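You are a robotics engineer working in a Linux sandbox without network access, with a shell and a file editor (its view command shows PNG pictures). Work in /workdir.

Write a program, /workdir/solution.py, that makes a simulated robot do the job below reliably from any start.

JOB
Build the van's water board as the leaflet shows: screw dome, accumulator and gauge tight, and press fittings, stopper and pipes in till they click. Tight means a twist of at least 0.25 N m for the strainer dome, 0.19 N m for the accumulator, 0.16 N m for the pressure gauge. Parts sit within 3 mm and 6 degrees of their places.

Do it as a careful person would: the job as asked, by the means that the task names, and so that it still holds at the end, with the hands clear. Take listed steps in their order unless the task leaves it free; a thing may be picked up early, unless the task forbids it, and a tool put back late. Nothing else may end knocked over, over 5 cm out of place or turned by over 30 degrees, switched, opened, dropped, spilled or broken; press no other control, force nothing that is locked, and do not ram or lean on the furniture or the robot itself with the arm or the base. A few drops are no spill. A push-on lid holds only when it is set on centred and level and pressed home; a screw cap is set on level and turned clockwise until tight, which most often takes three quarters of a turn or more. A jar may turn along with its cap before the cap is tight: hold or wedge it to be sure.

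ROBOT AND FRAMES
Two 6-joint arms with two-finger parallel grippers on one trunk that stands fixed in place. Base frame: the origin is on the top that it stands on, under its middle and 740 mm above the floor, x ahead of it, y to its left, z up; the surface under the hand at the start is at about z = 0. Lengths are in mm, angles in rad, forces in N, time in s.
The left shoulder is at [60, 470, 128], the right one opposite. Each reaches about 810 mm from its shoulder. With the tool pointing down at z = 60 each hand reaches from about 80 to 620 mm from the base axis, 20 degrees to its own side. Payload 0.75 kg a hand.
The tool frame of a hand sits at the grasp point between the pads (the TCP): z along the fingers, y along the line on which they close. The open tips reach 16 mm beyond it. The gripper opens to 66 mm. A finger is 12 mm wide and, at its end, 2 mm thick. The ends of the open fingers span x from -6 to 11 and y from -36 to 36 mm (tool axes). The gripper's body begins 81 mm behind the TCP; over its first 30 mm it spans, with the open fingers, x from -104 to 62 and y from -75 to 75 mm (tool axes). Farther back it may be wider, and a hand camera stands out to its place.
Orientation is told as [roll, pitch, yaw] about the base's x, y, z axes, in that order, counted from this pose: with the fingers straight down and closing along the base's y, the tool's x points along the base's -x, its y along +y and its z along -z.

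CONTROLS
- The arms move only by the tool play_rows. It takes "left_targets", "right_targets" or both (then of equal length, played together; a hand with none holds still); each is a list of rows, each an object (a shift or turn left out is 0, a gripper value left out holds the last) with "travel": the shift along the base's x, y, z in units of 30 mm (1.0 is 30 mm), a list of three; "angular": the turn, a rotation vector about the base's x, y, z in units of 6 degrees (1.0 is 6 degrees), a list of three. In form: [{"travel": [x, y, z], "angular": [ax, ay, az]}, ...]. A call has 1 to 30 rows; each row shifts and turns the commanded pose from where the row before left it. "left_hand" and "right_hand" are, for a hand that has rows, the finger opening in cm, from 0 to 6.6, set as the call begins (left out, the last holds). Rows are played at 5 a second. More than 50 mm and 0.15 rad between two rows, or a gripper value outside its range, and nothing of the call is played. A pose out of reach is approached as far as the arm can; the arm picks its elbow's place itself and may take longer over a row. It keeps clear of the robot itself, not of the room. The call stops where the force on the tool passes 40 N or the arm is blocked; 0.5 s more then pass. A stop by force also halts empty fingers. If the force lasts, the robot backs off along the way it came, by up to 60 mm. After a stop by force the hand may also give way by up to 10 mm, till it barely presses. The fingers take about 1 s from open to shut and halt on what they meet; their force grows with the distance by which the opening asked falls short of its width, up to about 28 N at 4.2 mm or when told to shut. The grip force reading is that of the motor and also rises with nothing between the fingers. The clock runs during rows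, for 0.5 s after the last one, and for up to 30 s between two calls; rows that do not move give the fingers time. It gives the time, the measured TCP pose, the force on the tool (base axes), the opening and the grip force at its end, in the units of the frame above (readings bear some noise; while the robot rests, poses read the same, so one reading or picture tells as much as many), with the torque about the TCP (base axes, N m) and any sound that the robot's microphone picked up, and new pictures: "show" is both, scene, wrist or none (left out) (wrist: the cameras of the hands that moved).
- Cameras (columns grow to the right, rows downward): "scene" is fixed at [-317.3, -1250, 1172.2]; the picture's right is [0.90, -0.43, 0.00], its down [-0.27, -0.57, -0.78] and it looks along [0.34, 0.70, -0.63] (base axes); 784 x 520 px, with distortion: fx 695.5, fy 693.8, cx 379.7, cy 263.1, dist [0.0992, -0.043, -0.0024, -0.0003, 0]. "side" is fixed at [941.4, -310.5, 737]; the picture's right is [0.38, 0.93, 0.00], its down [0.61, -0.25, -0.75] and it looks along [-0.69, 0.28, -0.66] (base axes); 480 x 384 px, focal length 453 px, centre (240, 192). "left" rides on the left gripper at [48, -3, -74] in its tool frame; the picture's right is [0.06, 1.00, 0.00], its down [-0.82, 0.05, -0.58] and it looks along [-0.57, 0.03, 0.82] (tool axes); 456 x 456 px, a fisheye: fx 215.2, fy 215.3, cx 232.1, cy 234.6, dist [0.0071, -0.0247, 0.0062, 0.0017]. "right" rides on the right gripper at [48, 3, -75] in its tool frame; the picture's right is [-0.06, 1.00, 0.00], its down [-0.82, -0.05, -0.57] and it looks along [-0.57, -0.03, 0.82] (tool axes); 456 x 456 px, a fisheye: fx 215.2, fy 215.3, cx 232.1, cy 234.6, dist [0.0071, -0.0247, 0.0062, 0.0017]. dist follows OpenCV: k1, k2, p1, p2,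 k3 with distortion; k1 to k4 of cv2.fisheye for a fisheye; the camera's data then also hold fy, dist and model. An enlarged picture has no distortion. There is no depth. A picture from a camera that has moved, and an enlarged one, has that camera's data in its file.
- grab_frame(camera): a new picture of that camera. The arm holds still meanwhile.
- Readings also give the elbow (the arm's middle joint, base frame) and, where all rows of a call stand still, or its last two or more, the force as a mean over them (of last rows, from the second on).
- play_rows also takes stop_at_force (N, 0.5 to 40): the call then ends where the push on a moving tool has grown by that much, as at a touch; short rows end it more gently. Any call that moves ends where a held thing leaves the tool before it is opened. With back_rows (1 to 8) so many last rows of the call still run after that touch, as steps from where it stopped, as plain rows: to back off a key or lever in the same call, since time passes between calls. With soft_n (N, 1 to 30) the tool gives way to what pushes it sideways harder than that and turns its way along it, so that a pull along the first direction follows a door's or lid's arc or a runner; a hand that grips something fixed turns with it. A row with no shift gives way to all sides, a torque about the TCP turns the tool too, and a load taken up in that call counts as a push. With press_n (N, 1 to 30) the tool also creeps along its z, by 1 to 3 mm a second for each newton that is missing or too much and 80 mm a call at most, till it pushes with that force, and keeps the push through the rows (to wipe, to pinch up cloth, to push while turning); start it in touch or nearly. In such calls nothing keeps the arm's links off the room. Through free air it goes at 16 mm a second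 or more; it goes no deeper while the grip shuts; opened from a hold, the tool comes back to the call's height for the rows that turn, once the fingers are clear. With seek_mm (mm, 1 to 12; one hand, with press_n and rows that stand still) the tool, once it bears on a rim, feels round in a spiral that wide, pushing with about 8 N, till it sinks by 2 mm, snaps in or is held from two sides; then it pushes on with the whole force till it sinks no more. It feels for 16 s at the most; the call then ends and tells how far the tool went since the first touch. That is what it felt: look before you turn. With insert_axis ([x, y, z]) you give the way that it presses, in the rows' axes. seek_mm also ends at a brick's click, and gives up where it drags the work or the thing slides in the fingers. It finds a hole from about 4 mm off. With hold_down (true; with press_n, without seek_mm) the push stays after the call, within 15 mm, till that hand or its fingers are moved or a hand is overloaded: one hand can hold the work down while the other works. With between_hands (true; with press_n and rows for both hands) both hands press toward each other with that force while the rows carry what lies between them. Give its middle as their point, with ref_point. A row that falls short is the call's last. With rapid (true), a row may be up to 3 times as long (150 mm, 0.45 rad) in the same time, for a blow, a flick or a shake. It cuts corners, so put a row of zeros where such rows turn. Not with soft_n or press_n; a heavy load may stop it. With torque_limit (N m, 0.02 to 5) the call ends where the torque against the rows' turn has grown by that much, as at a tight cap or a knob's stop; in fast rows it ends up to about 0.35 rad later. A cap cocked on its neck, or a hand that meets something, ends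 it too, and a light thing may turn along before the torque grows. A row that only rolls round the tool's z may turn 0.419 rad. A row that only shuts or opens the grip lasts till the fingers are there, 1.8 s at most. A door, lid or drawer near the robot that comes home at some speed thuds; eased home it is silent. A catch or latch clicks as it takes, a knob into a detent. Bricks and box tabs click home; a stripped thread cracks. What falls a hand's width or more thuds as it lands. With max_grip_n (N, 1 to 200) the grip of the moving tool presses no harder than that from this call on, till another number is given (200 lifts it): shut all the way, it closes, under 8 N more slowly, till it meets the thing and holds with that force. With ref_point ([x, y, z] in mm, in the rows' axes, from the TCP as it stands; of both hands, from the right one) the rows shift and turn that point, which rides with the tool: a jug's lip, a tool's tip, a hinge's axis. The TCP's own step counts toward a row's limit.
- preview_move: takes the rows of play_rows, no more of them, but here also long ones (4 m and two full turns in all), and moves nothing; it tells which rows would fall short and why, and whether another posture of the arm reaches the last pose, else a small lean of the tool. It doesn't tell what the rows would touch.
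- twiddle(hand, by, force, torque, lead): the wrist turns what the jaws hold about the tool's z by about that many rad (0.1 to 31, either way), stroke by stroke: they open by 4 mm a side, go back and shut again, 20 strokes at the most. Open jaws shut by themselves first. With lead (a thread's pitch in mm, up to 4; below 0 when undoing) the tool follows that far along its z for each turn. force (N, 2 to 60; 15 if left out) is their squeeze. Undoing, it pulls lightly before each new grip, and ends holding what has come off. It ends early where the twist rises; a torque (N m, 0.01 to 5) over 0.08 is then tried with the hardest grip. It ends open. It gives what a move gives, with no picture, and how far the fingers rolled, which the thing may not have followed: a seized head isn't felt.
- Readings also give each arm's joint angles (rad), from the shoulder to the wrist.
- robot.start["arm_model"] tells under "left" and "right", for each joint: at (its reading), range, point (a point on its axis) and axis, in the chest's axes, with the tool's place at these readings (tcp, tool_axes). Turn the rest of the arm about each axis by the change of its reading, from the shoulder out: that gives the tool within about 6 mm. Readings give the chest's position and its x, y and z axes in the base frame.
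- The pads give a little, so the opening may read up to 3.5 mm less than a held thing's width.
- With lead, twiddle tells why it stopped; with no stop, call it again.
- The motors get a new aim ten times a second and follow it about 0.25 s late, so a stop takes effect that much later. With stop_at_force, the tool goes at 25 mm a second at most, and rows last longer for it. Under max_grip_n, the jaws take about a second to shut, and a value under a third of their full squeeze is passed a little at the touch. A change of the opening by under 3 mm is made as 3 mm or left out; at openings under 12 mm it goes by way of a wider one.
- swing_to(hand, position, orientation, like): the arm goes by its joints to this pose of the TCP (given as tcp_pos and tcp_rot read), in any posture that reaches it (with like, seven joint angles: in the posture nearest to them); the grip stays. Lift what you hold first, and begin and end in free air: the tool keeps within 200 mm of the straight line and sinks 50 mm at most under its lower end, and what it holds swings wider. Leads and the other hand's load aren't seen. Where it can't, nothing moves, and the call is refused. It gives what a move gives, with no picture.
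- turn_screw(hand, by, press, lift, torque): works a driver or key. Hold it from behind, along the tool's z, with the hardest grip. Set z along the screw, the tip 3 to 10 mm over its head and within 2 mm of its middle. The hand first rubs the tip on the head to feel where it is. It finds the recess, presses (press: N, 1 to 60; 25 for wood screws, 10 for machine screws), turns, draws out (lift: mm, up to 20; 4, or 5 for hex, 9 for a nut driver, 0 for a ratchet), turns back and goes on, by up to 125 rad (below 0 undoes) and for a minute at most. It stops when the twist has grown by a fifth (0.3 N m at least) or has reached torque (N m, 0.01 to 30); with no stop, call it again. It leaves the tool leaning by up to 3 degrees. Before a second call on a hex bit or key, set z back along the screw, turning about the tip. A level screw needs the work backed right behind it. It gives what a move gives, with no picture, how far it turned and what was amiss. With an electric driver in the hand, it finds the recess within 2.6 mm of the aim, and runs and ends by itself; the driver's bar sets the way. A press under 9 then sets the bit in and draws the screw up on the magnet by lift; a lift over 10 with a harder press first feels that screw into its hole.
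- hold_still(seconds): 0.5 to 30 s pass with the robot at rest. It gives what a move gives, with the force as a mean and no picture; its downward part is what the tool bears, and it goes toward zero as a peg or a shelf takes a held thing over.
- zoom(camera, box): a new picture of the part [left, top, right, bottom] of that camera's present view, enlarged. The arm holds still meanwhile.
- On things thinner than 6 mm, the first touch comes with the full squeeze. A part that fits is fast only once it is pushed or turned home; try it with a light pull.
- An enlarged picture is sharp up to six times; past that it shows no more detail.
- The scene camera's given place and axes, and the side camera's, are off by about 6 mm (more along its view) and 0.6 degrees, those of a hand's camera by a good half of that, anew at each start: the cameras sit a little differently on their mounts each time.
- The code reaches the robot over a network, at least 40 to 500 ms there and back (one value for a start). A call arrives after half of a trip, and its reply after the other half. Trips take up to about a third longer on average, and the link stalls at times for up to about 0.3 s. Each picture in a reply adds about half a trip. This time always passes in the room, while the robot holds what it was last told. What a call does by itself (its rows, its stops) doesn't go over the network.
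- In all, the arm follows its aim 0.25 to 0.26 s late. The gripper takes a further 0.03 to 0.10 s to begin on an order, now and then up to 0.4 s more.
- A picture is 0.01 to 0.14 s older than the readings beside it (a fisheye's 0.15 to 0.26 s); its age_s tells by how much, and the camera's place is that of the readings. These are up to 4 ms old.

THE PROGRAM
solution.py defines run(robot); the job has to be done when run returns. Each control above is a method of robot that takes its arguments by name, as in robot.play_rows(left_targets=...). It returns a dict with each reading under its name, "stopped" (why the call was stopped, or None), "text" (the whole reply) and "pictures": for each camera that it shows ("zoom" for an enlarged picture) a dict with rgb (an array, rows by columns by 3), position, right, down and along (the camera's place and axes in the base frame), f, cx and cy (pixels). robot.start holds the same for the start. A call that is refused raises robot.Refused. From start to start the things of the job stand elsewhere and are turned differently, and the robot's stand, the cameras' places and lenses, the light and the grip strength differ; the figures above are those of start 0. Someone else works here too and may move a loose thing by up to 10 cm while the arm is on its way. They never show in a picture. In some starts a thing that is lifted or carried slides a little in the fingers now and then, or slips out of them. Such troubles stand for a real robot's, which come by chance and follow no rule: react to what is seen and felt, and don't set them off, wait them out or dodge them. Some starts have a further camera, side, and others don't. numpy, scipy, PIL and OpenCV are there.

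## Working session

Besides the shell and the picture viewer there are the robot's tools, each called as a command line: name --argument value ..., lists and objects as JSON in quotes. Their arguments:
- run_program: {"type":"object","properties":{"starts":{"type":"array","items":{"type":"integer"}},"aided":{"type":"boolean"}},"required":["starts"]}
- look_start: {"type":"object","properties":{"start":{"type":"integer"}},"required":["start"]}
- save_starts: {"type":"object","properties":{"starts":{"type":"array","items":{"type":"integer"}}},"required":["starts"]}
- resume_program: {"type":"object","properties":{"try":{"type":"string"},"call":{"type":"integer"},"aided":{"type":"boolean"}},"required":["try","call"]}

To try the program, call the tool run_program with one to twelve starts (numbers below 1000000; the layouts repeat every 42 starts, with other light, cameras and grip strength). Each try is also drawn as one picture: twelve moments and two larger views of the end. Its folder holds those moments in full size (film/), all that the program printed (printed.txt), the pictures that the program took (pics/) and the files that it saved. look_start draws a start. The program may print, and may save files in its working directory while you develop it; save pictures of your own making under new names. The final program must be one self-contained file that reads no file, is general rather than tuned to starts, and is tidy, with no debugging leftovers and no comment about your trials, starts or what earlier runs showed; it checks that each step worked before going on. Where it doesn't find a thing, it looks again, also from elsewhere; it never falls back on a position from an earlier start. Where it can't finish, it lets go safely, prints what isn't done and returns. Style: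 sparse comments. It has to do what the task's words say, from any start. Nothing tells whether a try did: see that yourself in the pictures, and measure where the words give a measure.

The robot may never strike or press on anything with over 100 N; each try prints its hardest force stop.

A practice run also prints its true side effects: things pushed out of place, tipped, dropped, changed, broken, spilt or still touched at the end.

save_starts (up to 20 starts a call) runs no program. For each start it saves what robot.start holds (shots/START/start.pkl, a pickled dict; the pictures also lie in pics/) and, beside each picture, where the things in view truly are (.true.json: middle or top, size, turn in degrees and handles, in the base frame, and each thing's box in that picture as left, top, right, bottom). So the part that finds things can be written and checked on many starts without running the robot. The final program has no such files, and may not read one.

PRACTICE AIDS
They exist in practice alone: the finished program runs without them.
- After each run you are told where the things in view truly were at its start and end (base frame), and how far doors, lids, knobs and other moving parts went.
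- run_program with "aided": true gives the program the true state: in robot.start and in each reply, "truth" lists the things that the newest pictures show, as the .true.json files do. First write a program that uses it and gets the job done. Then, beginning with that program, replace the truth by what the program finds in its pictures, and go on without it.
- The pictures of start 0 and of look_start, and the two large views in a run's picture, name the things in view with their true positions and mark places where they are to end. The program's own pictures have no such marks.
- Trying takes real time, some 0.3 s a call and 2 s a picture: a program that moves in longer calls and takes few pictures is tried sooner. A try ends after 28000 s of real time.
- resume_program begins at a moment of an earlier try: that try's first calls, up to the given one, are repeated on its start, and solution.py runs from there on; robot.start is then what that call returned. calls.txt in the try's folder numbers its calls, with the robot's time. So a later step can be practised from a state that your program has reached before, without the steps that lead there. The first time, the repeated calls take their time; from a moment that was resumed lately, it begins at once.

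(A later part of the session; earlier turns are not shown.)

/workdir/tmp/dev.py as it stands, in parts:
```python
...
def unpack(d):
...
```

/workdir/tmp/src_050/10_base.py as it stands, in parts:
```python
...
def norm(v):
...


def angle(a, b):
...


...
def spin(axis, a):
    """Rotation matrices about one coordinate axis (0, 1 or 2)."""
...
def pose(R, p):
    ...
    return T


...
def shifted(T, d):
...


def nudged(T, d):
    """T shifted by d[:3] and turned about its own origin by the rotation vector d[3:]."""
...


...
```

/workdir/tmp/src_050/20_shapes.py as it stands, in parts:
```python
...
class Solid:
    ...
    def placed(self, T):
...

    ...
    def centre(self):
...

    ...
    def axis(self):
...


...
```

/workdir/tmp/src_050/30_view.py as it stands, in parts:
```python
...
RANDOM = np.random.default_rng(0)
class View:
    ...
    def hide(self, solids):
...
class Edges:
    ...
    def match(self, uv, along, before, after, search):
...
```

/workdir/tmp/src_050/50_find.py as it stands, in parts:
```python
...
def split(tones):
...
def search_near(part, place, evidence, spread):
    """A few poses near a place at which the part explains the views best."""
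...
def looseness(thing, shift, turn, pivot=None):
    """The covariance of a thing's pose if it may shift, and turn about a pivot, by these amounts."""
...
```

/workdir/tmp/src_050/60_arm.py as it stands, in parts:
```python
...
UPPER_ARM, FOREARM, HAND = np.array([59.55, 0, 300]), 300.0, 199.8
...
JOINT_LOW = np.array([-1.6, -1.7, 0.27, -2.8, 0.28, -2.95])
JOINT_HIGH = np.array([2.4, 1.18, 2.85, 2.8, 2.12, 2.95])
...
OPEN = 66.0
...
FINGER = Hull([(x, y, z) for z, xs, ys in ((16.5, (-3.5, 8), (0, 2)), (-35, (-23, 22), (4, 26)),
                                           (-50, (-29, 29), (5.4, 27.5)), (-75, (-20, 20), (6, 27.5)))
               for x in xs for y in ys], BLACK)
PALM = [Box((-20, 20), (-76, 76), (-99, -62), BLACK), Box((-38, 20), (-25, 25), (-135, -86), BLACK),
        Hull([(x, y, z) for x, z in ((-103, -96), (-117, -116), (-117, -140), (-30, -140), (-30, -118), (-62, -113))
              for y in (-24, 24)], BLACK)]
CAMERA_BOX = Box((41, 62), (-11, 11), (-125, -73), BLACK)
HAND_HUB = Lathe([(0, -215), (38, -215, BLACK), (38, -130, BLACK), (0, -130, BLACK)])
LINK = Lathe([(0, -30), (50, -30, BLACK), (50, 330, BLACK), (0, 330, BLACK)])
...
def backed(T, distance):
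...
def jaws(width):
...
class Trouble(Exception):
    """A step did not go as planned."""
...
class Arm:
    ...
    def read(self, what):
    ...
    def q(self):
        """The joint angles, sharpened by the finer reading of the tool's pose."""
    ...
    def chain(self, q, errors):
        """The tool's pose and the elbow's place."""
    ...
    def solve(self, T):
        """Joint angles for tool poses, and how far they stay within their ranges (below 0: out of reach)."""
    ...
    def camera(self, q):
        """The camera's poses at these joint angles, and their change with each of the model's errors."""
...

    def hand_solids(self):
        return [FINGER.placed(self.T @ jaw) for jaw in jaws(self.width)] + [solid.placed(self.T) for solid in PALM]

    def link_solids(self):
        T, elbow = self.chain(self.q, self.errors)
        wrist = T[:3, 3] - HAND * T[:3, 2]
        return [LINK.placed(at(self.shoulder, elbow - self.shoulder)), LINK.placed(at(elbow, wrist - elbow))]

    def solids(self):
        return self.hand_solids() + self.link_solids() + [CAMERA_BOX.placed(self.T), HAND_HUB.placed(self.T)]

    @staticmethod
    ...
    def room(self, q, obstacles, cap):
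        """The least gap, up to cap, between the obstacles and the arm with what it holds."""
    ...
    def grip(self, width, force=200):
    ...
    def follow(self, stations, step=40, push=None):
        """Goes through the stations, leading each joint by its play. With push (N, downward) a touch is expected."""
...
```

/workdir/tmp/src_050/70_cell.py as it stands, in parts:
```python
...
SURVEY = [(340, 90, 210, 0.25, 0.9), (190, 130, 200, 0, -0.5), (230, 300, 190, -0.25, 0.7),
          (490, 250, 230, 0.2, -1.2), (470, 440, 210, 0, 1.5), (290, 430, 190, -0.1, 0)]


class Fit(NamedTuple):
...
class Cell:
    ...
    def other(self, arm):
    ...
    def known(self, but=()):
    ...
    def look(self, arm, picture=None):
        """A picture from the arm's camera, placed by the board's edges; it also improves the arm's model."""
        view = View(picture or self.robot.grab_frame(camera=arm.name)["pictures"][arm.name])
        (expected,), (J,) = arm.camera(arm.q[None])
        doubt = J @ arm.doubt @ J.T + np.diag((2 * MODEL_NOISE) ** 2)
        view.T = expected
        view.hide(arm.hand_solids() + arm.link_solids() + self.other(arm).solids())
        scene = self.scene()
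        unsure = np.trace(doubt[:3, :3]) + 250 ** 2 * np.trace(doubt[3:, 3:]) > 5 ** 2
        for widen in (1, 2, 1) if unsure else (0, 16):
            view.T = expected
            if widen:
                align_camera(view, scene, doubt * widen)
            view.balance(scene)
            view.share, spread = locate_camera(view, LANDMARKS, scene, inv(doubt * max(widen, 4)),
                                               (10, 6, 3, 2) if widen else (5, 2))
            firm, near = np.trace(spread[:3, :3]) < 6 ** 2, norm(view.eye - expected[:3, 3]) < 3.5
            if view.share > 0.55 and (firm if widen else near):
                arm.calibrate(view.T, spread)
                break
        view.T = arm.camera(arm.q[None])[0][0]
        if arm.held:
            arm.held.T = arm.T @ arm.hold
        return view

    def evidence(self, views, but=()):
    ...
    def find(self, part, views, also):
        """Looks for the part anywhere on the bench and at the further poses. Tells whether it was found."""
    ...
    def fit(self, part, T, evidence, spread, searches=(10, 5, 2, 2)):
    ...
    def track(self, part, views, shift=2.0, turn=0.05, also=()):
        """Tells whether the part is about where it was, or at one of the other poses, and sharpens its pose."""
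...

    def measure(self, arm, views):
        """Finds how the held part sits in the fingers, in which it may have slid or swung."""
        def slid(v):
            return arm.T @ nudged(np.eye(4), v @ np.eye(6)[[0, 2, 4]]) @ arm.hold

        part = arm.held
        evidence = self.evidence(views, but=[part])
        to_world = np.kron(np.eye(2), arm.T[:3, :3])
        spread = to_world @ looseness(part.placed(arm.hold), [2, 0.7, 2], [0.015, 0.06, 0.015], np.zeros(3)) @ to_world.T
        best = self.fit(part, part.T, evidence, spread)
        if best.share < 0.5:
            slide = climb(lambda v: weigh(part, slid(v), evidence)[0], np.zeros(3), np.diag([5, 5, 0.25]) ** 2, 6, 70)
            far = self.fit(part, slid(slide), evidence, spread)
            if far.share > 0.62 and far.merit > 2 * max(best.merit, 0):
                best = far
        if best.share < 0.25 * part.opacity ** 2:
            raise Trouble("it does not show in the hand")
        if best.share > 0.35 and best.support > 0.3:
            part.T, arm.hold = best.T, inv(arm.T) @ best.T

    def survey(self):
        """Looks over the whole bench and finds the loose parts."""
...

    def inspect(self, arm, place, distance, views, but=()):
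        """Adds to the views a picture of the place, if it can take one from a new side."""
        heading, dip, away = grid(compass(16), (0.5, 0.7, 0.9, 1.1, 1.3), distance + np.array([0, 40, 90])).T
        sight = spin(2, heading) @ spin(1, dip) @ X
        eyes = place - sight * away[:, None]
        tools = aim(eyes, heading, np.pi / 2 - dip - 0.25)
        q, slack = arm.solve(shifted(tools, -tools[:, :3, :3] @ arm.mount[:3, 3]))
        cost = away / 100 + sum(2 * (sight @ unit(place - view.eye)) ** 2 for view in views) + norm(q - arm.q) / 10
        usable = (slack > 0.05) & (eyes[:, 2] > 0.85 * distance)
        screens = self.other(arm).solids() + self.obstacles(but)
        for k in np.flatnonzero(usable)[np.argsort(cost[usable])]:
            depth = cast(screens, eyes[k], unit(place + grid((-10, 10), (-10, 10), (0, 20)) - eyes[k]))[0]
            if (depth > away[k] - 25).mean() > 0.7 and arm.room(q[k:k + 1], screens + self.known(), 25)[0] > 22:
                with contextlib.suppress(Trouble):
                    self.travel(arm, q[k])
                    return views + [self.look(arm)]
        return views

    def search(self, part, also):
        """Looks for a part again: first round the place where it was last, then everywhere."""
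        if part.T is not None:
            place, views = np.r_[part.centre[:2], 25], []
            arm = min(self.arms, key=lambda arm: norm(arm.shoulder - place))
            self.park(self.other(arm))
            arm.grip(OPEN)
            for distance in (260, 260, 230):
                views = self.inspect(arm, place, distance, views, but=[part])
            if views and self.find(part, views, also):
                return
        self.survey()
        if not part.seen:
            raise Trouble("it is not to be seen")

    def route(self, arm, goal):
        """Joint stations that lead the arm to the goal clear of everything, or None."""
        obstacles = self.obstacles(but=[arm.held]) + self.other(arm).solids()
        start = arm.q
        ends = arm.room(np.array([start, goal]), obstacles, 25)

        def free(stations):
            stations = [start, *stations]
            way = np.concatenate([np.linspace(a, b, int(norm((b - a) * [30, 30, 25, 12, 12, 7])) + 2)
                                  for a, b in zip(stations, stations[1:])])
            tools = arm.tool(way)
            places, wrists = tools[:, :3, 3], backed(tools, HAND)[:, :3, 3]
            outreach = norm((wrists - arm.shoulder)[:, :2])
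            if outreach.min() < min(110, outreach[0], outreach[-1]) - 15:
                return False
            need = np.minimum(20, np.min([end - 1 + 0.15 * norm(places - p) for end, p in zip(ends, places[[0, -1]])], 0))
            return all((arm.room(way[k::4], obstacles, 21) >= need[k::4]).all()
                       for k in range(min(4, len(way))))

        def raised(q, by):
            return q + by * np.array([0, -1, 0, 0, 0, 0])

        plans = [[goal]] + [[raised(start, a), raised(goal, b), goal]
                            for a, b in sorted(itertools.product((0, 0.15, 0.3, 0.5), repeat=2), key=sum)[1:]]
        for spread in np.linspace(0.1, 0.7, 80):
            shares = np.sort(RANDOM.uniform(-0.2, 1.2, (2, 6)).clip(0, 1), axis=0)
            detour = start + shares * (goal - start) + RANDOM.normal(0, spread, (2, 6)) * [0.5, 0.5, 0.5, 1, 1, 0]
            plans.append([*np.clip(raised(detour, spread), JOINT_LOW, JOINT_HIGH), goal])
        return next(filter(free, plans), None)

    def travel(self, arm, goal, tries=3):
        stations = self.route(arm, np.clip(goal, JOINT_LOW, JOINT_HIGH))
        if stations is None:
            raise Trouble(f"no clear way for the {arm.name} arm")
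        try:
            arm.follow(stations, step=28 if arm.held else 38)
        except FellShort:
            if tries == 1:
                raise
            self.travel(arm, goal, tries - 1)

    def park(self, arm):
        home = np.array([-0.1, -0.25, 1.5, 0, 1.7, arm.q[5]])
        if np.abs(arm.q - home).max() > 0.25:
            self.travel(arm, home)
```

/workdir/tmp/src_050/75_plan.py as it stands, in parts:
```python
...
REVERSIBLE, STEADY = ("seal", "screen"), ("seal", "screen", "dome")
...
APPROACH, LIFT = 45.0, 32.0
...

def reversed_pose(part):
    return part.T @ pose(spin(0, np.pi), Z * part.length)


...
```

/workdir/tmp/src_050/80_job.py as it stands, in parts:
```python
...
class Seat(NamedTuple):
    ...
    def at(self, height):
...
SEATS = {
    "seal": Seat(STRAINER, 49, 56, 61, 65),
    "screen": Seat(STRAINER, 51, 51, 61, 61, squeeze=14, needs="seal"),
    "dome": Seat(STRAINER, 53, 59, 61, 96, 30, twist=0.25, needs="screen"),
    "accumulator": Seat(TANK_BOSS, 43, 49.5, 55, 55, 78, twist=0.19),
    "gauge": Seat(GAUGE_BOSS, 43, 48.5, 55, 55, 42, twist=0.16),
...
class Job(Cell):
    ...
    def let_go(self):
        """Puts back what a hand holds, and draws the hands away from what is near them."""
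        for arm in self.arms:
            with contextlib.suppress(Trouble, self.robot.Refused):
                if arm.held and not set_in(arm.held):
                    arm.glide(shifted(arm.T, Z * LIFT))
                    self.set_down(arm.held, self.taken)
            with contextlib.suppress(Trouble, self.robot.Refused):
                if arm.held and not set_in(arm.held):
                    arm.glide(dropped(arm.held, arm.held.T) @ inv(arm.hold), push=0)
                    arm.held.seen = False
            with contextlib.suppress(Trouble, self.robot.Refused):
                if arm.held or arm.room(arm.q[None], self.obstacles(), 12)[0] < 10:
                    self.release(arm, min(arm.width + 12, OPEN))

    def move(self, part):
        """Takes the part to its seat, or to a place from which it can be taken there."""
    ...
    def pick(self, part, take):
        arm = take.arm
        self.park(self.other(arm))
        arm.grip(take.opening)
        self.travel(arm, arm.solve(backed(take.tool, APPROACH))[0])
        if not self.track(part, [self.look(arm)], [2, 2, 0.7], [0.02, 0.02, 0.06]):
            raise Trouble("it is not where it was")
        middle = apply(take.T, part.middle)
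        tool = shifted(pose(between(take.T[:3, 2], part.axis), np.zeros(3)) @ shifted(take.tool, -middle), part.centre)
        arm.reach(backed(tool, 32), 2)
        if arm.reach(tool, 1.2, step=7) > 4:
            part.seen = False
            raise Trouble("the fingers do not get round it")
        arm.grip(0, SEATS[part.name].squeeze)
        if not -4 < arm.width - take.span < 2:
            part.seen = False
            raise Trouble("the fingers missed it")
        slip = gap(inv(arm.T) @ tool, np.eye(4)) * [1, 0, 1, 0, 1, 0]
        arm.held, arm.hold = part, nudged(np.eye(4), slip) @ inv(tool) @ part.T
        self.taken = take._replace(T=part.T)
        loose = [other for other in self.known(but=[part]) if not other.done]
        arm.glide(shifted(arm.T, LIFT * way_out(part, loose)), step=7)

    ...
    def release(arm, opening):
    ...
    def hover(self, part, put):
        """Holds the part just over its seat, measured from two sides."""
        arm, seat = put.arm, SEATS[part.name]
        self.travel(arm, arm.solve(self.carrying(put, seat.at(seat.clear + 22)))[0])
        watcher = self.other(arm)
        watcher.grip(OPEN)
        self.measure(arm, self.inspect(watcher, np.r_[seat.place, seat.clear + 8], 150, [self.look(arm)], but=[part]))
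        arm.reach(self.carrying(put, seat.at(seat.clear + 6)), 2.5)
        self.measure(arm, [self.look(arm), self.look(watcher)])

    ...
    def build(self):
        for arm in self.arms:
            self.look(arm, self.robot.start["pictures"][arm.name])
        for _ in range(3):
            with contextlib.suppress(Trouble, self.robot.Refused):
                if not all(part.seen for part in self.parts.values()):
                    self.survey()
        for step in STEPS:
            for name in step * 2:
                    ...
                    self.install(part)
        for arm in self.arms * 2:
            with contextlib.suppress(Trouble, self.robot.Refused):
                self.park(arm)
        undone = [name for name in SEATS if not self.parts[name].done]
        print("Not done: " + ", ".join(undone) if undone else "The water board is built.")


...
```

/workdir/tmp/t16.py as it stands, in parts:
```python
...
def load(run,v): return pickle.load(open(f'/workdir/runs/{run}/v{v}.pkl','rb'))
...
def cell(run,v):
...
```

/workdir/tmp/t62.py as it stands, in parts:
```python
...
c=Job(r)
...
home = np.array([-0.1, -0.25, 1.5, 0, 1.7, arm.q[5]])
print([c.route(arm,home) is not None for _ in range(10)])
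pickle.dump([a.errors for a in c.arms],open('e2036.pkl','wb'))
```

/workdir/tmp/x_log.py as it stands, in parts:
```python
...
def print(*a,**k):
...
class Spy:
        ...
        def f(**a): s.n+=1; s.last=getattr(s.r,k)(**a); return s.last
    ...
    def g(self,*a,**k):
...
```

View /workdir/tmp/a.png

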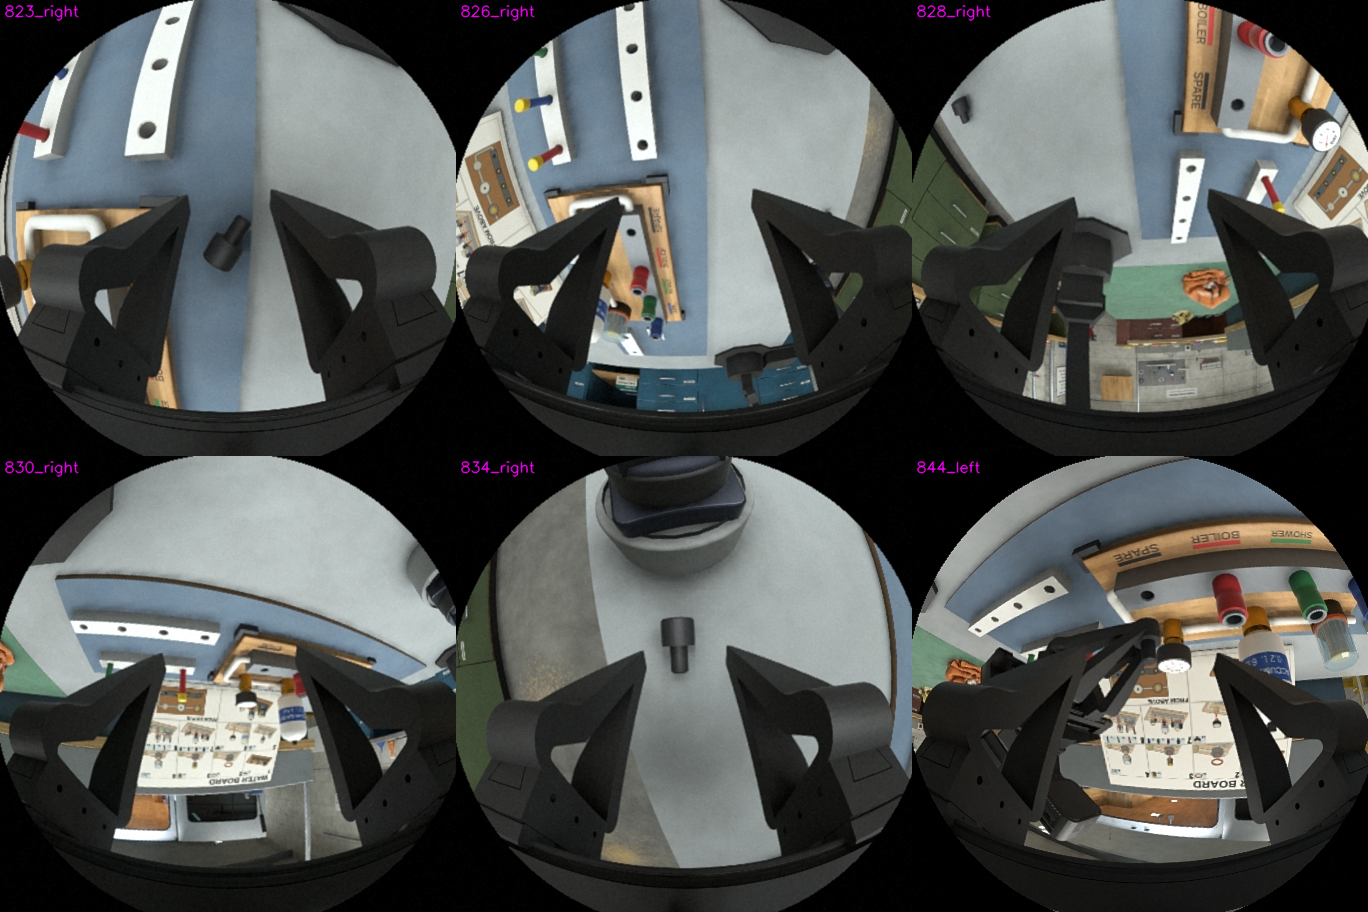

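```bash
cd /workdir; python - <<'E'
def sub(p,*pairs):
    s=open(p).read()
    for a,b in pairs:
        assert s.count(a)==1,(p,a,s.count(a))
        s=s.replace(a,b)
    open(p,'w').write(s)
sub('src/60_arm.py',
('''    def hand_solids(self):
        return [FINGER.placed(self.T @ jaw) for jaw in jaws(self.width)] + [solid.placed(self.T) for solid in PALM]

    def link_solids(self):
        T, elbow = self.chain(self.q, self.errors)
        wrist = T[:3, 3] - HAND * T[:3, 2]
        return [LINK.placed(at(self.shoulder, elbow - self.shoulder)), LINK.placed(at(elbow, wrist - elbow))]

    def solids(self):
        return self.hand_solids() + self.link_solids() + [CAMERA_BOX.placed(self.T), HAND_HUB.placed(self.T)]
''','''    def solids_at(self, q, width, rear=(CAMERA_BOX, HAND_HUB)):
        T, elbow = self.chain(q, self.errors)
        wrist = T[:3, 3] - HAND * T[:3, 2]
        return ([FINGER.placed(T @ jaw) for jaw in jaws(width)] + [solid.placed(T) for solid in (*PALM, *rear)]
                + [LINK.placed(at(self.shoulder, elbow - self.shoulder)), LINK.placed(at(elbow, wrist - elbow))])

    def solids(self):
        return self.solids_at(self.q, self.width)
'''))
sub('src/70_cell.py',
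("view.hide(arm.hand_solids() + arm.link_solids() + self.other(arm).solids())",
 "view.hide(arm.solids_at(arm.q, arm.width, rear=()) + self.other(arm).solids())"),
("def inspect(self, arm, place, distance, views, but=()):","def inspect(self, arm, place, distance, views, but=(), avoid=()):"),
('''        screens = self.other(arm).solids() + self.obstacles(but)
''','''        screens = self.other(arm).solids() + self.obstacles(but)
        obstacles = [*screens, *self.known(), *avoid]
'''),
("arm.room(q[k:k + 1], screens + self.known(), 25)","arm.room(q[k:k + 1], obstacles, 25)"),
('''    def route(self, arm, goal):
        """Joint stations that lead the arm to the goal clear of everything, or None."""''',
'''    def route(self, arm, goal, margin):
        """Joint stations that lead the arm to the goal that far clear of everything, or None."""'''),
('''            need = np.minimum(20, np.min([end - 1 + 0.15 * norm(places - p) for end, p in zip(ends, places[[0, -1]])], 0))
            return all((arm.room(way[k::4], obstacles, 21) >= need[k::4]).all()
''','''            need = np.min([end - 1 + 0.15 * norm(places - p) for end, p in zip(ends, places[[0, -1]])], 0)
            return all((arm.room(way[k::4], obstacles, margin + 1) >= np.minimum(need[k::4], margin)).all()
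'''),
('''    def travel(self, arm, goal, tries=3):
        stations = self.route(arm, np.clip(goal, JOINT_LOW, JOINT_HIGH))''',
'''    def travel(self, arm, goal, margin=MARGIN, tries=3):
        stations = self.route(arm, np.clip(goal, JOINT_LOW, JOINT_HIGH), margin)'''),
("arm.follow(stations, step=28 if arm.held else 38)","arm.follow(stations, step=margin * (1.4 if arm.held else 1.9))"),
("self.travel(arm, goal, tries - 1)","self.travel(arm, goal, margin, tries - 1)"),
('''    def park(self, arm):''','''    def park(self, arm, margin=MARGIN):'''),
('''            self.travel(arm, home)
''','''            self.travel(arm, home, margin)

    def withdraw(self):
        """Parks both arms, first the one that has room, and by narrower ways if it must."""
        for margin, arm in itertools.product((MARGIN, MARGIN, 10, 5), self.arms):
            with contextlib.suppress(Trouble, self.robot.Refused):
                self.park(arm, margin)
'''),
('''          (490, 250, 230, 0.2, -1.2), (470, 440, 210, 0, 1.5), (290, 430, 190, -0.1, 0)]
''','''          (490, 250, 230, 0.2, -1.2), (470, 440, 210, 0, 1.5), (290, 430, 190, -0.1, 0)]
MARGIN = 20.0
'''))
sub('src/75_plan.py',
('''def reversed_pose(part):
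    return part.T @ pose(spin(0, np.pi), Z * part.length)
''','''def reversed_pose(part, about=0.5):
    return part.T @ pose(spin(0, np.pi), 2 * about * part.length * Z)
'''))
sub('src/80_job.py',
('''                    self.release(arm, min(arm.width + 12, OPEN))
''','''                    self.release(arm, min(arm.width + 12, OPEN))
        self.withdraw()
'''),
('"""Puts back what a hand holds, and draws the hands away from what is near them."""','"""Puts back what a hand holds, and draws the hands away."""'),
('''        for arm in self.arms * 2:
            with contextlib.suppress(Trouble, self.robot.Refused):
                self.park(arm)
''','''        self.withdraw()
'''),
('''        if not self.track(part, [self.look(arm)], [2, 2, 0.7], [0.02, 0.02, 0.06]):
            raise Trouble("it is not where it was")
''','''        doubles = [reversed_pose(part, about) for about in (0.5, 0.72) if part.kind not in STEADY]
        if not self.track(part, [self.look(arm)], [2, 2, 0.7], [0.02, 0.02, 0.06], doubles):
            raise Trouble("it is not where it was")
        if part.axis @ take.T[:3, 2] < 0:
            raise Trouble("it lies the other way round")
'''),
('''        self.measure(arm, self.inspect(watcher, np.r_[seat.place, seat.clear + 8], 150, [self.look(arm)], but=[part]))
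''','''        later = [solid for T in (put.tool, backed(put.tool, APPROACH)) for solid in arm.solids_at(arm.solve(T)[0], OPEN)]
        self.measure(arm, self.inspect(watcher, np.r_[seat.place, seat.clear + 8], 150, [self.look(arm)], [part], later))
'''))
E
grep -n "hand_solids\|link_solids" src/* tmp/x_*.py; grep -n "def hide" -A22 src/30_view.py; cd tmp; cat > t64.py <<'E'
from t16 import *
import re
out=[]
for run in sorted(glob.glob('/workdir/runs/03[46]_*')):
    name=os.path.basename(run); L=open(run+'/dbg.txt').read().split('\n')
    for i,l in enumerate(L):
        if l.startswith('PICK'):
            n=re.match(r'PICK (.*?) (left|right)',l)[1]
            j=next((j for j in range(i,i+8) if 'look' in L[j]),None)
            if n in STEADY or j is None: continue
            k=int(re.search(r'look(\d+)',L[j])[1]); c=cell(name,k); v=unpack(load(name,k)['view']); p=c.parts[n]; T=p.T
            ev=c.evidence([v],but=[p]); sp=looseness(p,[2,2,.7],[.02,.02,.06])
            F=[c.fit(p,t,ev,sp) for t in [T]+[reversed_pose(p,a) for a in (.5,.72)]]
            rec=[]
            if n=='stopper' and 'UNSEEN' not in L[j+1]:
                for a in (.5,.6,.75):
                    p.T=F[0].T; p.T=nudged(reversed_pose(p,a),np.r_[RANDOM.normal(0,3,2),0,0,0,RANDOM.normal(0,.15)])
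                    ok=c.track(p,[v],[2,2,.7],[.02,.02,.06],[reversed_pose(p,a) for a in (.5,.72)]); rec.append((ok,round(float(p.axis@T[:3,2]),1)))
            out.append((round(max(F[1].merit,F[2].merit)/max(F[0].merit,.01),2),name[4:],n,'UNSEEN' in L[j+1],*[np.array(f[:3]) for f in F],rec))
print(len(out)); [print(*o) for o in sorted(out,key=lambda o:-o[0])[:12]]; print(); [print(*o) for o in out if o[-1]]
E
python t64.py
```

```text
79:    def hide(self, solids):
80-        self.usable = self.usable * cv2.erode(np.float32(self.render(solids, 3)[0] >= 1e4), np.ones((7, 7)))
81-
82-    def probes(self, scene, step):
83-        """Pixels that should show the kit board or its margin, with their points and colours."""
84-        uv = grid(*(np.arange(3, n, step) for n in self.usable.shape[::-1]))
85-        uv = uv[sample(self.usable, uv) > 0.99]
86-        rays = self.rays(uv)
87-        depth, colour, _ = cast(scene, self.eye, rays)
88-        points = self.eye + rays * np.minimum(depth, 1e4)[:, None]
89-        near = BOARD.distance(points) < 55
90-        return uv[near], points[near], colour[near]
91-
92-    def balance(self, scene):
93-        uv, _, colour = self.probes(scene, 9)
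94-        if len(uv) > 20:
95-            gain = np.median(colour / (sample(self.rgb, uv) + 1), 0).astype(np.float32)
96-            self.rgb, self.white = self.rgb * gain, self.white * gain
97-
98-
99-def sample(image, uv, how=cv2.INTER_LINEAR):
100-    flat = np.asarray(uv, np.float32).reshape(-1, 2)
101-    padded = np.zeros((len(flat) // 1024 + 1, 1024, 2), np.float32)
150
0.39 start76 green fitting True [5.68 0.33 1.03] [2.23 0.26 0.67] [2.06 0.23 0.75] []
0.32 start72 stopper False [48.24  0.92  1.53] [15.35  0.7   0.84] [8.25 0.5  0.9 ] [(True, 1.0), (True, -1.0), (True, 1.0)]
0.32 start1031 accumulator False [14.45  0.41  0.86] [4.6  0.3  0.63] [-0.43  0.17 -0.11] []
0.29 start1023 accumulator False [18.    0.48  0.77] [5.21 0.33 0.59] [-1.34  0.17 -0.34] []
0.28 start68 accumulator False [13.3   0.4   0.85] [3.7  0.28 0.6 ] [-1.23  0.18 -0.27] []
0.28 start1023 stopper False [30.65  0.74  1.38] [8.55 0.53 0.76] [4.15 0.57 1.  ] [(False, -1.0), (True, -1.0), (True, 1.0)]
0.27 start82 gauge False [73.57  0.93  1.6 ] [-0.2   0.19 -0.35] [19.9   0.56  1.76] []
0.26 start68 stopper False [33.47  0.82  1.28] [0.4  0.16 0.41] [8.61 0.56 0.72] [(True, 1.0), (True, 1.0), (True, 1.0)]
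0.26 start82 stopper False [54.81  0.92  1.77] [3.41 0.36 1.32] [14.24  0.65  1.13] [(True, 1.0), (True, 1.0), (True, 1.0)]
0.25 start72 gauge False [66.17  0.79  1.97] [-0.16  0.11 -0.29] [16.41  0.42  1.92] []
0.25 start76 stopper False [35.29  0.91  1.15] [8.69 0.57 0.7 ] [7.03 0.49 0.77] [(False, -1.0), (True, 1.0), (True, 1.0)]
0.24 start78 accumulator True [3.76 0.35 0.34] [0.9  0.34 0.11] [0.07 0.09 0.1 ] []

0.21 start102 stopper False [35.14  0.75  1.62] [1.91 0.21 1.32] [7.32 0.48 0.84] [(True, 1.0), (True, 1.0), (True, 1.0)]
0.26 start68 stopper False [33.47  0.82  1.28] [0.4  0.16 0.41] [8.61 0.56 0.72] [(True, 1.0), (True, 1.0), (True, 1.0)]
0.12 start69 stopper False [37.85  0.93  1.13] [0.84 0.33 0.37] [4.54 0.47 0.53] [(True, 1.0), (True, 1.0), (True, 1.0)]
0.32 start72 stopper False [48.24  0.92  1.53] [15.35  0.7   0.84] [8.25 0.5  0.9 ] [(True, 1.0), (True, -1.0), (True, 1.0)]
0.22 start72 stopper False [40.41  0.84  1.54] [1.26 0.22 0.79] [8.8  0.57 0.74] [(True, 1.0), (True, 1.0), (True, 1.0)]
0.25 start76 stopper False [35.29  0.91  1.15] [8.69 0.57 0.7 ] [7.03 0.49 0.77] [(False, -1.0), (True, 1.0), (True, 1.0)]
0.17 start76 stopper False [45.44  0.82  1.67] [1.8  0.25 0.92] [7.83 0.52 0.76] [(True, 1.0), (True, 1.0), (True, -1.0)]
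0.22 start77 stopper False [57.28  0.91  1.72] [3.39 0.34 0.79] [12.83  0.54  1.13] [(True, 1.0), (False, -1.0), (True, 1.0)]
0.22 start78 stopper False [39.22  0.91  1.28] [6.41 0.5  0.68] [8.53 0.55 0.73] [(True, -1.0), (True, 1.0), (True, -1.0)]
0.18 start78 stopper False [39.77  0.82  1.54] [1.93 0.25 0.85] [7.21 0.53 0.7 ] [(True, 1.0), (True, 1.0), (True, -1.0)]
0.12 start79 stopper False [52.65  0.89  1.72] [1.17 0.22 0.76] [6.25 0.42 1.05] [(True, 1.0), (True, 1.0), (True, 1.0)]
0.09 start80 stopper False [50.16  0.84  1.81] [1.   0.2  1.22] [4.68 0.38 0.97] [(True, 1.0), (True, 1.0), (True, 1.0)]
0.26 start82 stopper False [54.81  0.92  1.77] [3.41 0.36 1.32] [14.24  0.65  1.13] [(True, 1.0), (True, 1.0), (True, 1.0)]
0.19 start83 stopper False [48.41  0.91  1.46] [2.62 0.31 0.78] [9.26 0.55 0.83] [(True, 1.0), (True, 1.0), (True, 1.0)]
0.13 start87 stopper False [45.11  0.93  1.35] [2.22 0.27 0.81] [5.92 0.46 0.71] [(True, 1.0), (True, 1.0), (True, 1.0)]
0.13 start87 stopper False [55.52  0.93  1.57] [0.97 0.18 0.83] [7.1  0.5  0.75] [(True, 1.0), (True, 1.0), (True, 1.0)]
0.28 start1023 stopper False [30.65  0.74  1.38] [8.55 0.53 0.76] [4.15 0.57 1.  ] [(False, -1.0), (True, -1.0), (True, 1.0)]
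0.13 start1023 stopper False [56.39  0.95  1.55] [0.91 0.2  0.78] [7.38 0.52 0.7 ] [(True, 1.0), (False, -1.0), (False, -1.0)]
0.2 start1031 stopper False [40.22  0.9   1.32] [6.76 0.47 0.78] [8.23 0.5  0.85] [(False, -1.0), (False, -1.0), (False, -1.0)]
0.17 start1031 stopper False [42.8   0.84  1.55] [0.98 0.19 0.86] [7.47 0.52 0.75] [(True, 1.0), (False, -1.0), (True, 1.0)]
```

```bash
cd /workdir; python - <<'E'
def sub(p,*pairs):
    s=open(p).read()
    for a,b in pairs:
        assert s.count(a)==1,(p,a,s.count(a))
        s=s.replace(a,b)
    open(p,'w').write(s)
sub('src/75_plan.py',
('''def reversed_pose(part, about=0.5):
    return part.T @ pose(spin(0, np.pi), 2 * about * part.length * Z)
''','''def reversed_pose(part):
    return part.T @ pose(spin(0, np.pi), Z * part.length)
'''))
sub('src/70_cell.py',
('''    def measure(self, arm, views):''','''    def rivals(self, part, views):
        """Poses at the part's place, but pointing the other way, that suit the views."""
        poses = search_near(part, part.centre, self.evidence(views, but=[part]), 0.3 * part.reach)
        return [T for T in poses if T[:3, 2] @ part.axis < 0]

    def measure(self, arm, views):'''))
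sub('src/80_job.py',
('''        doubles = [reversed_pose(part, about) for about in (0.5, 0.72) if part.kind not in STEADY]
        if not self.track(part, [self.look(arm)], [2, 2, 0.7], [0.02, 0.02, 0.06], doubles):
''','''        views = [self.look(arm)]
        rivals = [] if part.kind in STEADY else self.rivals(part, views)
        if not self.track(part, views, [2, 2, 0.7], [0.02, 0.02, 0.06], rivals):
'''))
E
cd tmp; cat > t64.py <<'E'
from t16 import *
import re
out=[]
for run in sorted(glob.glob('/workdir/runs/03[46]_*'))[int(sys.argv[1])::2]:
    name=os.path.basename(run); L=open(run+'/dbg.txt').read().split('\n')
    for i,l in enumerate(L):
        if l.startswith('PICK'):
            n=re.match(r'PICK (.*?) (left|right)',l)[1]
            j=next((j for j in range(i,i+8) if 'look' in L[j]),None)
            if n in STEADY or j is None: continue
            k=int(re.search(r'look(\d+)',L[j])[1]); c=cell(name,k); v=unpack(load(name,k)['view']); p=c.parts[n]; T=p.T
            ev=c.evidence([v],but=[p]); sp=looseness(p,[2,2,.7],[.02,.02,.06])
            F=[c.fit(p,t,ev,sp) for t in [T]+c.rivals(p,[v])]
            rec=[]
            if n=='stopper' and 'UNSEEN' not in L[j+1]:
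                for a in (.5,.6,.75):
                    p.T=F[0].T@pose(spin(0,np.pi),2*a*36*Z); p.T=nudged(p.T,np.r_[RANDOM.normal(0,3,2),0,0,0,RANDOM.normal(0,.15)])
                    ok=c.track(p,[v],[2,2,.7],[.02,.02,.06],c.rivals(p,[v])); rec.append((ok,round(float(p.axis@T[:3,2]),2),round(float(norm(p.T[:3,3]-F[0].T[:3,3])),1)))
            out.append((round(max([f.merit for f in F[1:]],default=0)/max(F[0].merit,.01),2),name[4:],n,'UNSEEN' in L[j+1],*[np.array(f[:3]) for f in F],rec))
print(len(out)); [print(*o[:-1]) for o in sorted(out,key=lambda o:-o[0])[:7]]; print(); [print(*o[:2],o[-1]) for o in out if o[-1]]
E
python t64.py 0 > o0.txt & python t64.py 1 > o1.txt; wait; cat o0.txt o1.txt
```

```text
77
4462.03 start78 red fitting True [-0.22  0.07 -0.82] [4.49 0.26 1.43] [44.62  0.69  1.97]
8.08 start76 green fitting True [5.68 0.33 1.03] [45.91  0.71  1.81] [40.85  0.66  1.83]
1.69 start80 stopper True [6.09 0.35 1.26] [10.26  0.42  1.33] [2.28 0.22 1.2 ]
1.34 start80 blue fitting False [25.84  0.52  1.9 ] [34.51  0.61  1.68] [1.39 0.17 0.86] [0.94 0.13 0.92]
0.82 start83 green fitting False [67.67  0.82  1.86] [50.89  0.72  1.78] [55.32  0.76  1.79]
0.81 start1023 green fitting False [56.5   0.75  1.88] [45.75  0.68  1.86] [36.22  0.6   1.82]
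0.78 start78 red fitting False [50.83  0.72  1.91] [38.49  0.64  1.8 ] [39.72  0.65  1.8 ]

0.25 start102 [(True, 0.98, 3.5), (True, 0.96, 5.0), (True, 0.97, 4.0)]
0.16 start69 [(True, 0.99, 1.8), (True, 0.99, 1.3), (True, 0.99, 1.8)]
0.17 start76 [(True, 0.99, 4.1), (True, 0.99, 4.2), (True, -1.0, 53.2)]
0.19 start76 [(True, 1.0, 0.6), (True, 1.0, 1.3), (True, 1.0, 1.6)]
0.09 start78 [(True, 0.99, 2.5), (True, 1.0, 1.1), (True, 0.99, 2.0)]
0.26 start78 [(True, 1.0, 1.4), (True, 1.0, 1.1), (True, 1.0, 1.6)]
0.0 start80 [(True, 1.0, 0.9), (True, 1.0, 0.8), (True, 1.0, 0.5)]
0.0 start83 [(True, 1.0, 0.2), (True, 1.0, 0.4), (True, 1.0, 0.6)]
0.5 start1023 [(True, 1.0, 0.9), (True, 0.97, 4.2), (True, 0.48, 14.0)]
0.19 start1023 [(True, 1.0, 0.5), (True, 1.0, 0.2), (True, 1.0, 0.4)]
73
0.96 start82 green fitting False [65.28  0.82  1.91] [62.95  0.82  1.82] [5.69 0.29 1.2 ]
0.79 start82 blue fitting False [75.24  0.87  1.95] [59.63  0.78  1.91]
0.76 start72 blue fitting False [73.43  0.86  1.96] [55.72  0.78  1.81] [52.1   0.76  1.79] [1.3  0.27 1.11]
0.72 start77 red fitting False [73.5   0.85  2.02] [52.92  0.74  1.88] [53.15  0.75  1.88] [39.47  0.65  1.85]
0.68 start79 red fitting False [47.18  0.69  1.92] [31.14  0.57  1.88] [31.87  0.57  1.89]
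0.67 start1031 green fitting False [62.87  0.83  1.82] [42.41  0.68  1.81] [2.56 0.2  1.2 ]
0.66 start1031 blue fitting False [72.76  0.87  1.88] [37.48  0.65  1.76] [48.21  0.74  1.75]

0.22 start68 [(True, 1.0, 1.2), (True, 1.0, 1.9), (True, 1.0, 2.0)]
0.23 start72 [(True, 1.0, 1.1), (True, 1.0, 0.5), (True, -1.0, 53.8)]
0.32 start72 [(True, 1.0, 1.5), (True, 1.0, 0.7), (True, 1.0, 1.3)]
0.11 start77 [(True, 1.0, 1.0), (True, 1.0, 2.3), (True, 1.0, 1.9)]
0.0 start79 [(True, 1.0, 0.9), (True, 1.0, 0.8), (True, 1.0, 1.1)]
0.12 start82 [(True, 1.0, 3.8), (True, 1.0, 2.6), (True, 1.0, 2.4)]
0.1 start87 [(True, 1.0, 2.2), (True, 0.99, 2.6), (True, 1.0, 0.4)]
0.14 start87 [(True, 1.0, 1.7), (True, 1.0, 0.4), (True, 1.0, 0.9)]
0.22 start1031 [(True, 0.99, 4.2), (True, 1.0, 0.3), (True, -1.0, 54.2)]
0.05 start1031 [(True, 1.0, 1.0), (True, 1.0, 0.7), (True, 1.0, 1.2)]
```

```bash
cd /workdir; for r in "80 blue" "76 green" "78 red"; do set -- $r; echo == $r; awk "/^INSTALL $2 fitting/,/^END $2 fitting/" runs/034_start$1/dbg.txt | grep -v "^  #\|press" | cut -c1-170 | head -24; done
```

```text
== 80 blue
INSTALL blue fitting
PICK blue fitting right tilt 19.3 at .92 open 30.0 [324.7 -277.8 20.8] [.54 .84 -.01]
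  look66 r .80 [.71 -.14 .59]
 seen blue fitting [340.8 -252.4 20.7] [.54 .84 -.01] moved [-.12 .18 .35] [25.8 .52 1.9]
SET_DOWN blue fitting right tilt 20.0 at .92 open 30.0 [130.0 -160.0 11.9] [-1.0 .00 .00]
  look67 r .93 [-1.1 -.99 -.37]
 hold [67] [135.7 .94 2.1] [1.7 -.07 .89 -.15 1.0 .48]
  look68 r .83 [.02 -.04 -.02]
 seen blue fitting [99.4 -159.6 12.0] [-1.0 .00 .00] moved [-.22 -.62 .06] [84.2 .92 1.9]
PICK blue fitting right tilt 39.8 at 52.8 open 42.0 [129.4 -159.7 11.9] [-1.0 .00 .00]
  look69 r .87 [.60 -1.5 -.66]
 seen blue fitting [100.1 -160.3 11.5] [-1.0 -.00 -.00] moved [.68 -.67 -.47] [80.8 .94 1.8]
HOVER blue fitting right tilt 50.0 at 52.8 open 42.0 [294.0 108.0 38.5] [.00 .00 1.0]
  look70 r .86 [.41 -.48 -.11]
  look71 l .94 [.11 .01 .11]
 hold [70, 71] [59.1 .83 2.0] [-.98 .86 .53 -.01 .30 -.02]
  look72 r .84 [.05 .03 -.16]
  look73 l .94 [.04 -.03 -.02]
 hold [72, 73] [63.3 .83 2.0] [1.2 -.68 .32 .07 .13 .16]
CHECK blue fitting
  look74 r .82 [-.34 -.04 -.07]
  look75 l .93 [.05 .01 -.03]
 seen blue fitting [294.1 108.2 67.1] [.00 .00 1.0] moved [-.86 -.28 .48] [68.4 .84 1.9] [68.3 .84 1.9]
END blue fitting True real 2690 cpu 66
== 76 green
INSTALL green fitting
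PICK green fitting right tilt 20.3 at 50.1 open 42.0 [176.1 -206.1 21.5] [.70 .71 -.01]
  look72 r .85 [.08 .09 .35]
 UNSEEN green fitting [5.7 .33 1.0]
!! green fitting: it is not where it was
SEARCH green fitting
  look73 r .90 [.10 .31 .46]
  look74 r .85 [.09 .69 -.06]
  look75 r .84 [.44 -.45 .02]
 seen green fitting [202.4 -188.8 20.8] [.71 .71 .01] moved [5.2 -4.0 -.59] [66.7 .92 1.8] [66.6 .92 1.8]
PICK green fitting right tilt 19.6 at 50.1 open 42.0 [181.2 -210.0 20.6] [.71 .71 .01]
  look76 r .78 [-.61 .56 .26]
 seen green fitting [202.7 -188.7 20.7] [.71 .71 .00] moved [.24 .12 -.09] [53.8 .83 1.8]
HOVER green fitting right tilt 70.0 at 50.1 open 42.0 [294.0 36.0 38.5] [.00 .00 1.0]
  look77 r .90 [.58 -.11 .34]
  look78 l .94 [-.04 .56 -.13]
 hold [77, 78] [46.7 .71 1.5] [-.27 .21 -.45 .03 -.06 .17]
  look79 r .84 [-.01 -.04 -.10]
  look80 l .93 [.11 -.01 -.08]
 hold [79, 80] [48.0 .73 1.4] [-.03 -.04 .42 -.03 .15 -.21]
CHECK green fitting
  look81 r .82 [-.15 .22 .25]
  look82 l .95 [.01 -.02 -.01]
 seen green fitting [293.9 36.1 67.9] [.00 -.00 1.0] moved [.93 .58 -.07] [64.4 .81 1.7] [62.4 .79 1.7]
== 78 red
INSTALL red fitting
PICK red fitting right tilt 33.6 at 50.0 open 42.0 [179.2 -306.9 21.1] [.45 .89 -.01]
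  look83 r .88 [.07 .18 .17]
 UNSEEN red fitting [-.22 .07 -.82]
!! red fitting: it is not where it was
SEARCH red fitting
  look84 r .89 [-.00 -.12 .47]
  look85 r .93 [.35 .52 -.17]
  look86 r .83 [-.16 -.28 -.08]
 seen red fitting [216.6 -291.8 21.0] [.45 .89 .00] moved [23.8 -11.6 .04] [65.9 .88 1.9] [65.3 .88 1.9]
PICK red fitting right tilt 19.8 at 40.1 open 30.5 [203.0 -318.6 20.8] [.45 .89 .00]
  look87 r .93 [.20 -.09 .03]
 seen red fitting [217.0 -292.0 20.9] [.45 .89 .01] moved [.40 -.12 -.01] [50.8 .72 1.9]
HOVER red fitting right tilt 70.0 at 40.1 open 41.5 [294.0 -36.0 38.5] [.00 .00 1.0]
  look88 r .88 [.22 -.18 -.20]
  look89 l .90 [.03 .11 .00]
 hold [88, 89] [23.8 .87 1.4] [.33 -.71 .33 .10 .16 -.36]
  look90 r .90 [-.31 -.02 -.12]
  look91 l .89 [.01 .08 -.02]
 hold [90, 91] [38.4 .93 1.6] [-.44 .57 .10 -.08 -.30 -.11]
CHECK red fitting
  look92 r .88 [-.06 .17 .18]
  look93 l .91 [-.03 .01 -.01]
 seen red fitting [294.0 -35.5 68.2] [-.00 -.01 1.0] moved [.08 .01 .15] [56.6 .91 1.8] [54.8 .90 1.8]
```

```bash
cd /workdir; python - <<'E'
def sub(p,*pairs):
    s=open(p).read()
    for a,b in pairs:
        assert s.count(a)==1,(p,a,s.count(a))
        s=s.replace(a,b)
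    open(p,'w').write(s)
s=open('src/70_cell.py').read()
old=s[s.index("    def search(self"):s.index("    def route(self")]
sub('src/70_cell.py',(old,'''    def look_round(self, part, also):
        """Looks from three sides at the place where the part was last. Tells whether it was found."""
        place, views = np.r_[part.centre[:2], 25], []
        arm = min(self.arms, key=lambda arm: norm(arm.shoulder - place))
        self.park(self.other(arm))
        arm.grip(OPEN)
        for distance in (260, 260, 230):
            views = self.inspect(arm, place, distance, views, but=[part])
        return bool(views) and self.find(part, views, also)

    def search(self, part, also):
        """Looks for a part round its last place, then everywhere, and once more from close by if it has gone far."""
        last = np.inf if part.T is None else part.centre
        if part.T is None or not self.look_round(part, also):
            self.survey()
        if not part.seen:
            raise Trouble("it is not to be seen")
        if norm((part.centre - last)[:2]) > 70:
            self.look_round(part, [*also, part.T])
            part.seen = True

'''))
sub('src/80_job.py',
('''        rivals = [] if part.kind in STEADY else self.rivals(part, views)
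        if not self.track(part, views, [2, 2, 0.7], [0.02, 0.02, 0.06], rivals):
            raise Trouble("it is not where it was")
        if part.axis @ take.T[:3, 2] < 0:
            raise Trouble("it lies the other way round")
''','''        rivals = self.rivals(part, views) if part.kind == "stopper" else ()
        if not self.track(part, views, [2, 2, 0.7], [0.02, 0.02, 0.06], rivals) or part.axis @ take.T[:3, 2] < 0:
            part.seen = False
            raise Trouble("it is not where it was")
'''))
E
cd tmp; cat >> t62.py <<'E'
for m in (20,10,5): print(m,[c.route(a,np.r_[home[:5],a.q[5]],m) is not None for a in c.arms])
E
sed -i 's/c.route(arm,home)/c.route(arm,home,20)/' t62.py; python t62.py | tail -4; grep -n "def norm" -A3 ../src/10_base.py
```

```text
[False, False, False, False, False, False, False, False, False, False]
20 [False, True]
10 [True, True]
5 [True, True]
24:def norm(v):
25-    return np.linalg.norm(v, axis=-1)
26-
27-
```

```bash
cd /workdir/tmp; cat > t65.py <<'E'
from t16 import *
import re
class Got(BaseException): pass
def travel(s,arm,q):
    if s.route(arm,q,20) is None: raise Trouble
    raise Got(q)
Job.travel=travel
out=[]
for run in sorted(glob.glob('/workdir/runs/03[46]_*'))[int(sys.argv[1])::2]:
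    name=os.path.basename(run); L=open(run+'/dbg.txt').read().split('\n')
    for i,l in enumerate(L):
        if l.startswith('HOVER'):
            n,side=re.match(r'HOVER (.*?) (left|right)',l).groups()
            j=next((j for j in range(i,i+8) if 'look' in L[j]),None)
            k=int(re.search(r'look(\d+)',L[j])[1]); c=cell(name,k); v=unpack(load(name,k)['view']); p=c.parts[n]
            arm=c.arms[side=='right']; w=c.other(arm); seat=SEATS[n]
            if not arm.held: continue
            c.state[w.name+'_grip_width']=66
            tool=shifted(arm.T,Z*((seat.clear if n=='seal' else seat.loose)-seat.clear-22))
            later=[s for T in (tool,backed(tool,APPROACH)) for s in arm.solids_at(arm.solve(T)[0],OPEN)]
            place=np.r_[seat.place,seat.clear+8]; r=[]
            for av in ((),later):
                try: c.inspect(w,place,150,[v],[p],av); r.append(None)
                except Got as g:
                    e=w.camera(g.args[0][None])[0][0][:3,3]; r.append((int(norm(e-place)),int(np.degrees(angle(e-place,v.eye-place))),int(e[2])))
            if r[0]!=r[1] or r[0] is None: print(name,n,r)
            out.append(r)
print(len(out))
E
python t65.py 0 > o0.txt & python t65.py 1 > o1.txt; wait; cat o0.txt o1.txt
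```

```text
034_start102 green fitting [(184, 79, 152), (184, 102, 152)]
034_start102 stopper [(184, 90, 151), (184, 95, 182)]
034_start102 blue pipe [(184, 70, 194), (234, 85, 218)]
034_start69 seal [(191, 83, 164), (241, 83, 188)]
034_start69 accumulator [(191, 87, 186), (191, 96, 154)]
034_start69 blue pipe [(196, 78, 193), (246, 85, 217)]
034_start76 seal [(193, 78, 164), (243, 78, 188)]
034_start76 stopper [(155, 107, 136), (195, 97, 188)]
034_start76 blue pipe [(189, 78, 197), (239, 85, 221)]
034_start76 red pipe [(239, 76, 221), (239, 71, 221)]
034_start78 seal [(192, 82, 164), (242, 82, 188)]
034_start78 accumulator [(195, 68, 156), (245, 72, 180)]
034_start78 blue fitting [(146, 91, 135), (186, 93, 185)]
034_start78 green fitting [(186, 81, 154), (186, 105, 154)]
034_start78 stopper [(186, 90, 155), (186, 95, 185)]
034_start78 blue pipe [(186, 81, 197), (186, 96, 197)]
034_start78 red pipe [(236, 74, 220), (236, 70, 220)]
034_start80 screen [(240, 80, 184), (240, 76, 184)]
034_start80 dome [(240, 79, 219), (240, 75, 219)]
034_start80 green fitting [(190, 86, 154), (240, 83, 251)]
034_start83 stopper [(190, 85, 152), (190, 98, 152)]
034_start83 blue pipe [(190, 70, 194), (240, 87, 218)]
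036_start1023 blue pipe [(188, 76, 196), (238, 84, 220)]
84
034_start68 seal [(191, 79, 164), (241, 79, 188)]
034_start68 blue fitting [(191, 86, 157), (191, 97, 188)]
034_start68 blue pipe [(191, 72, 199), (241, 87, 223)]
034_start72 seal [(195, 80, 165), (245, 80, 189)]
034_start72 screen [(157, 115, 143), (197, 101, 222)]
034_start72 blue pipe [(188, 76, 195), (238, 85, 219)]
034_start77 accumulator [(196, 58, 157), (246, 72, 181)]
034_start77 blue pipe [(187, 58, 197), (187, 54, 197)]
034_start77 green pipe [(187, 56, 197), (237, 56, 221)]
034_start77 red pipe [(187, 47, 197), (237, 54, 221)]
034_start79 seal [(189, 81, 163), (239, 81, 187)]
034_start79 dome [(239, 82, 218), (239, 78, 218)]
034_start79 blue pipe [(188, 71, 194), (238, 88, 218)]
034_start87 seal [(189, 80, 163), (239, 80, 187)]
034_start87 screen [(240, 82, 184), (240, 78, 184)]
034_start87 dome [(241, 81, 219), (241, 77, 219)]
034_start87 accumulator [(191, 59, 154), (241, 74, 178)]
034_start87 green fitting [(185, 80, 150), (185, 104, 150)]
036_start1031 seal [(152, 49, 148), (191, 55, 167)]
036_start1031 accumulator [(194, 58, 158), (244, 74, 182)]
036_start1031 green fitting [(192, 79, 154), (192, 102, 154)]
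036_start1031 blue pipe [(191, 75, 196), (241, 82, 219)]
84
```

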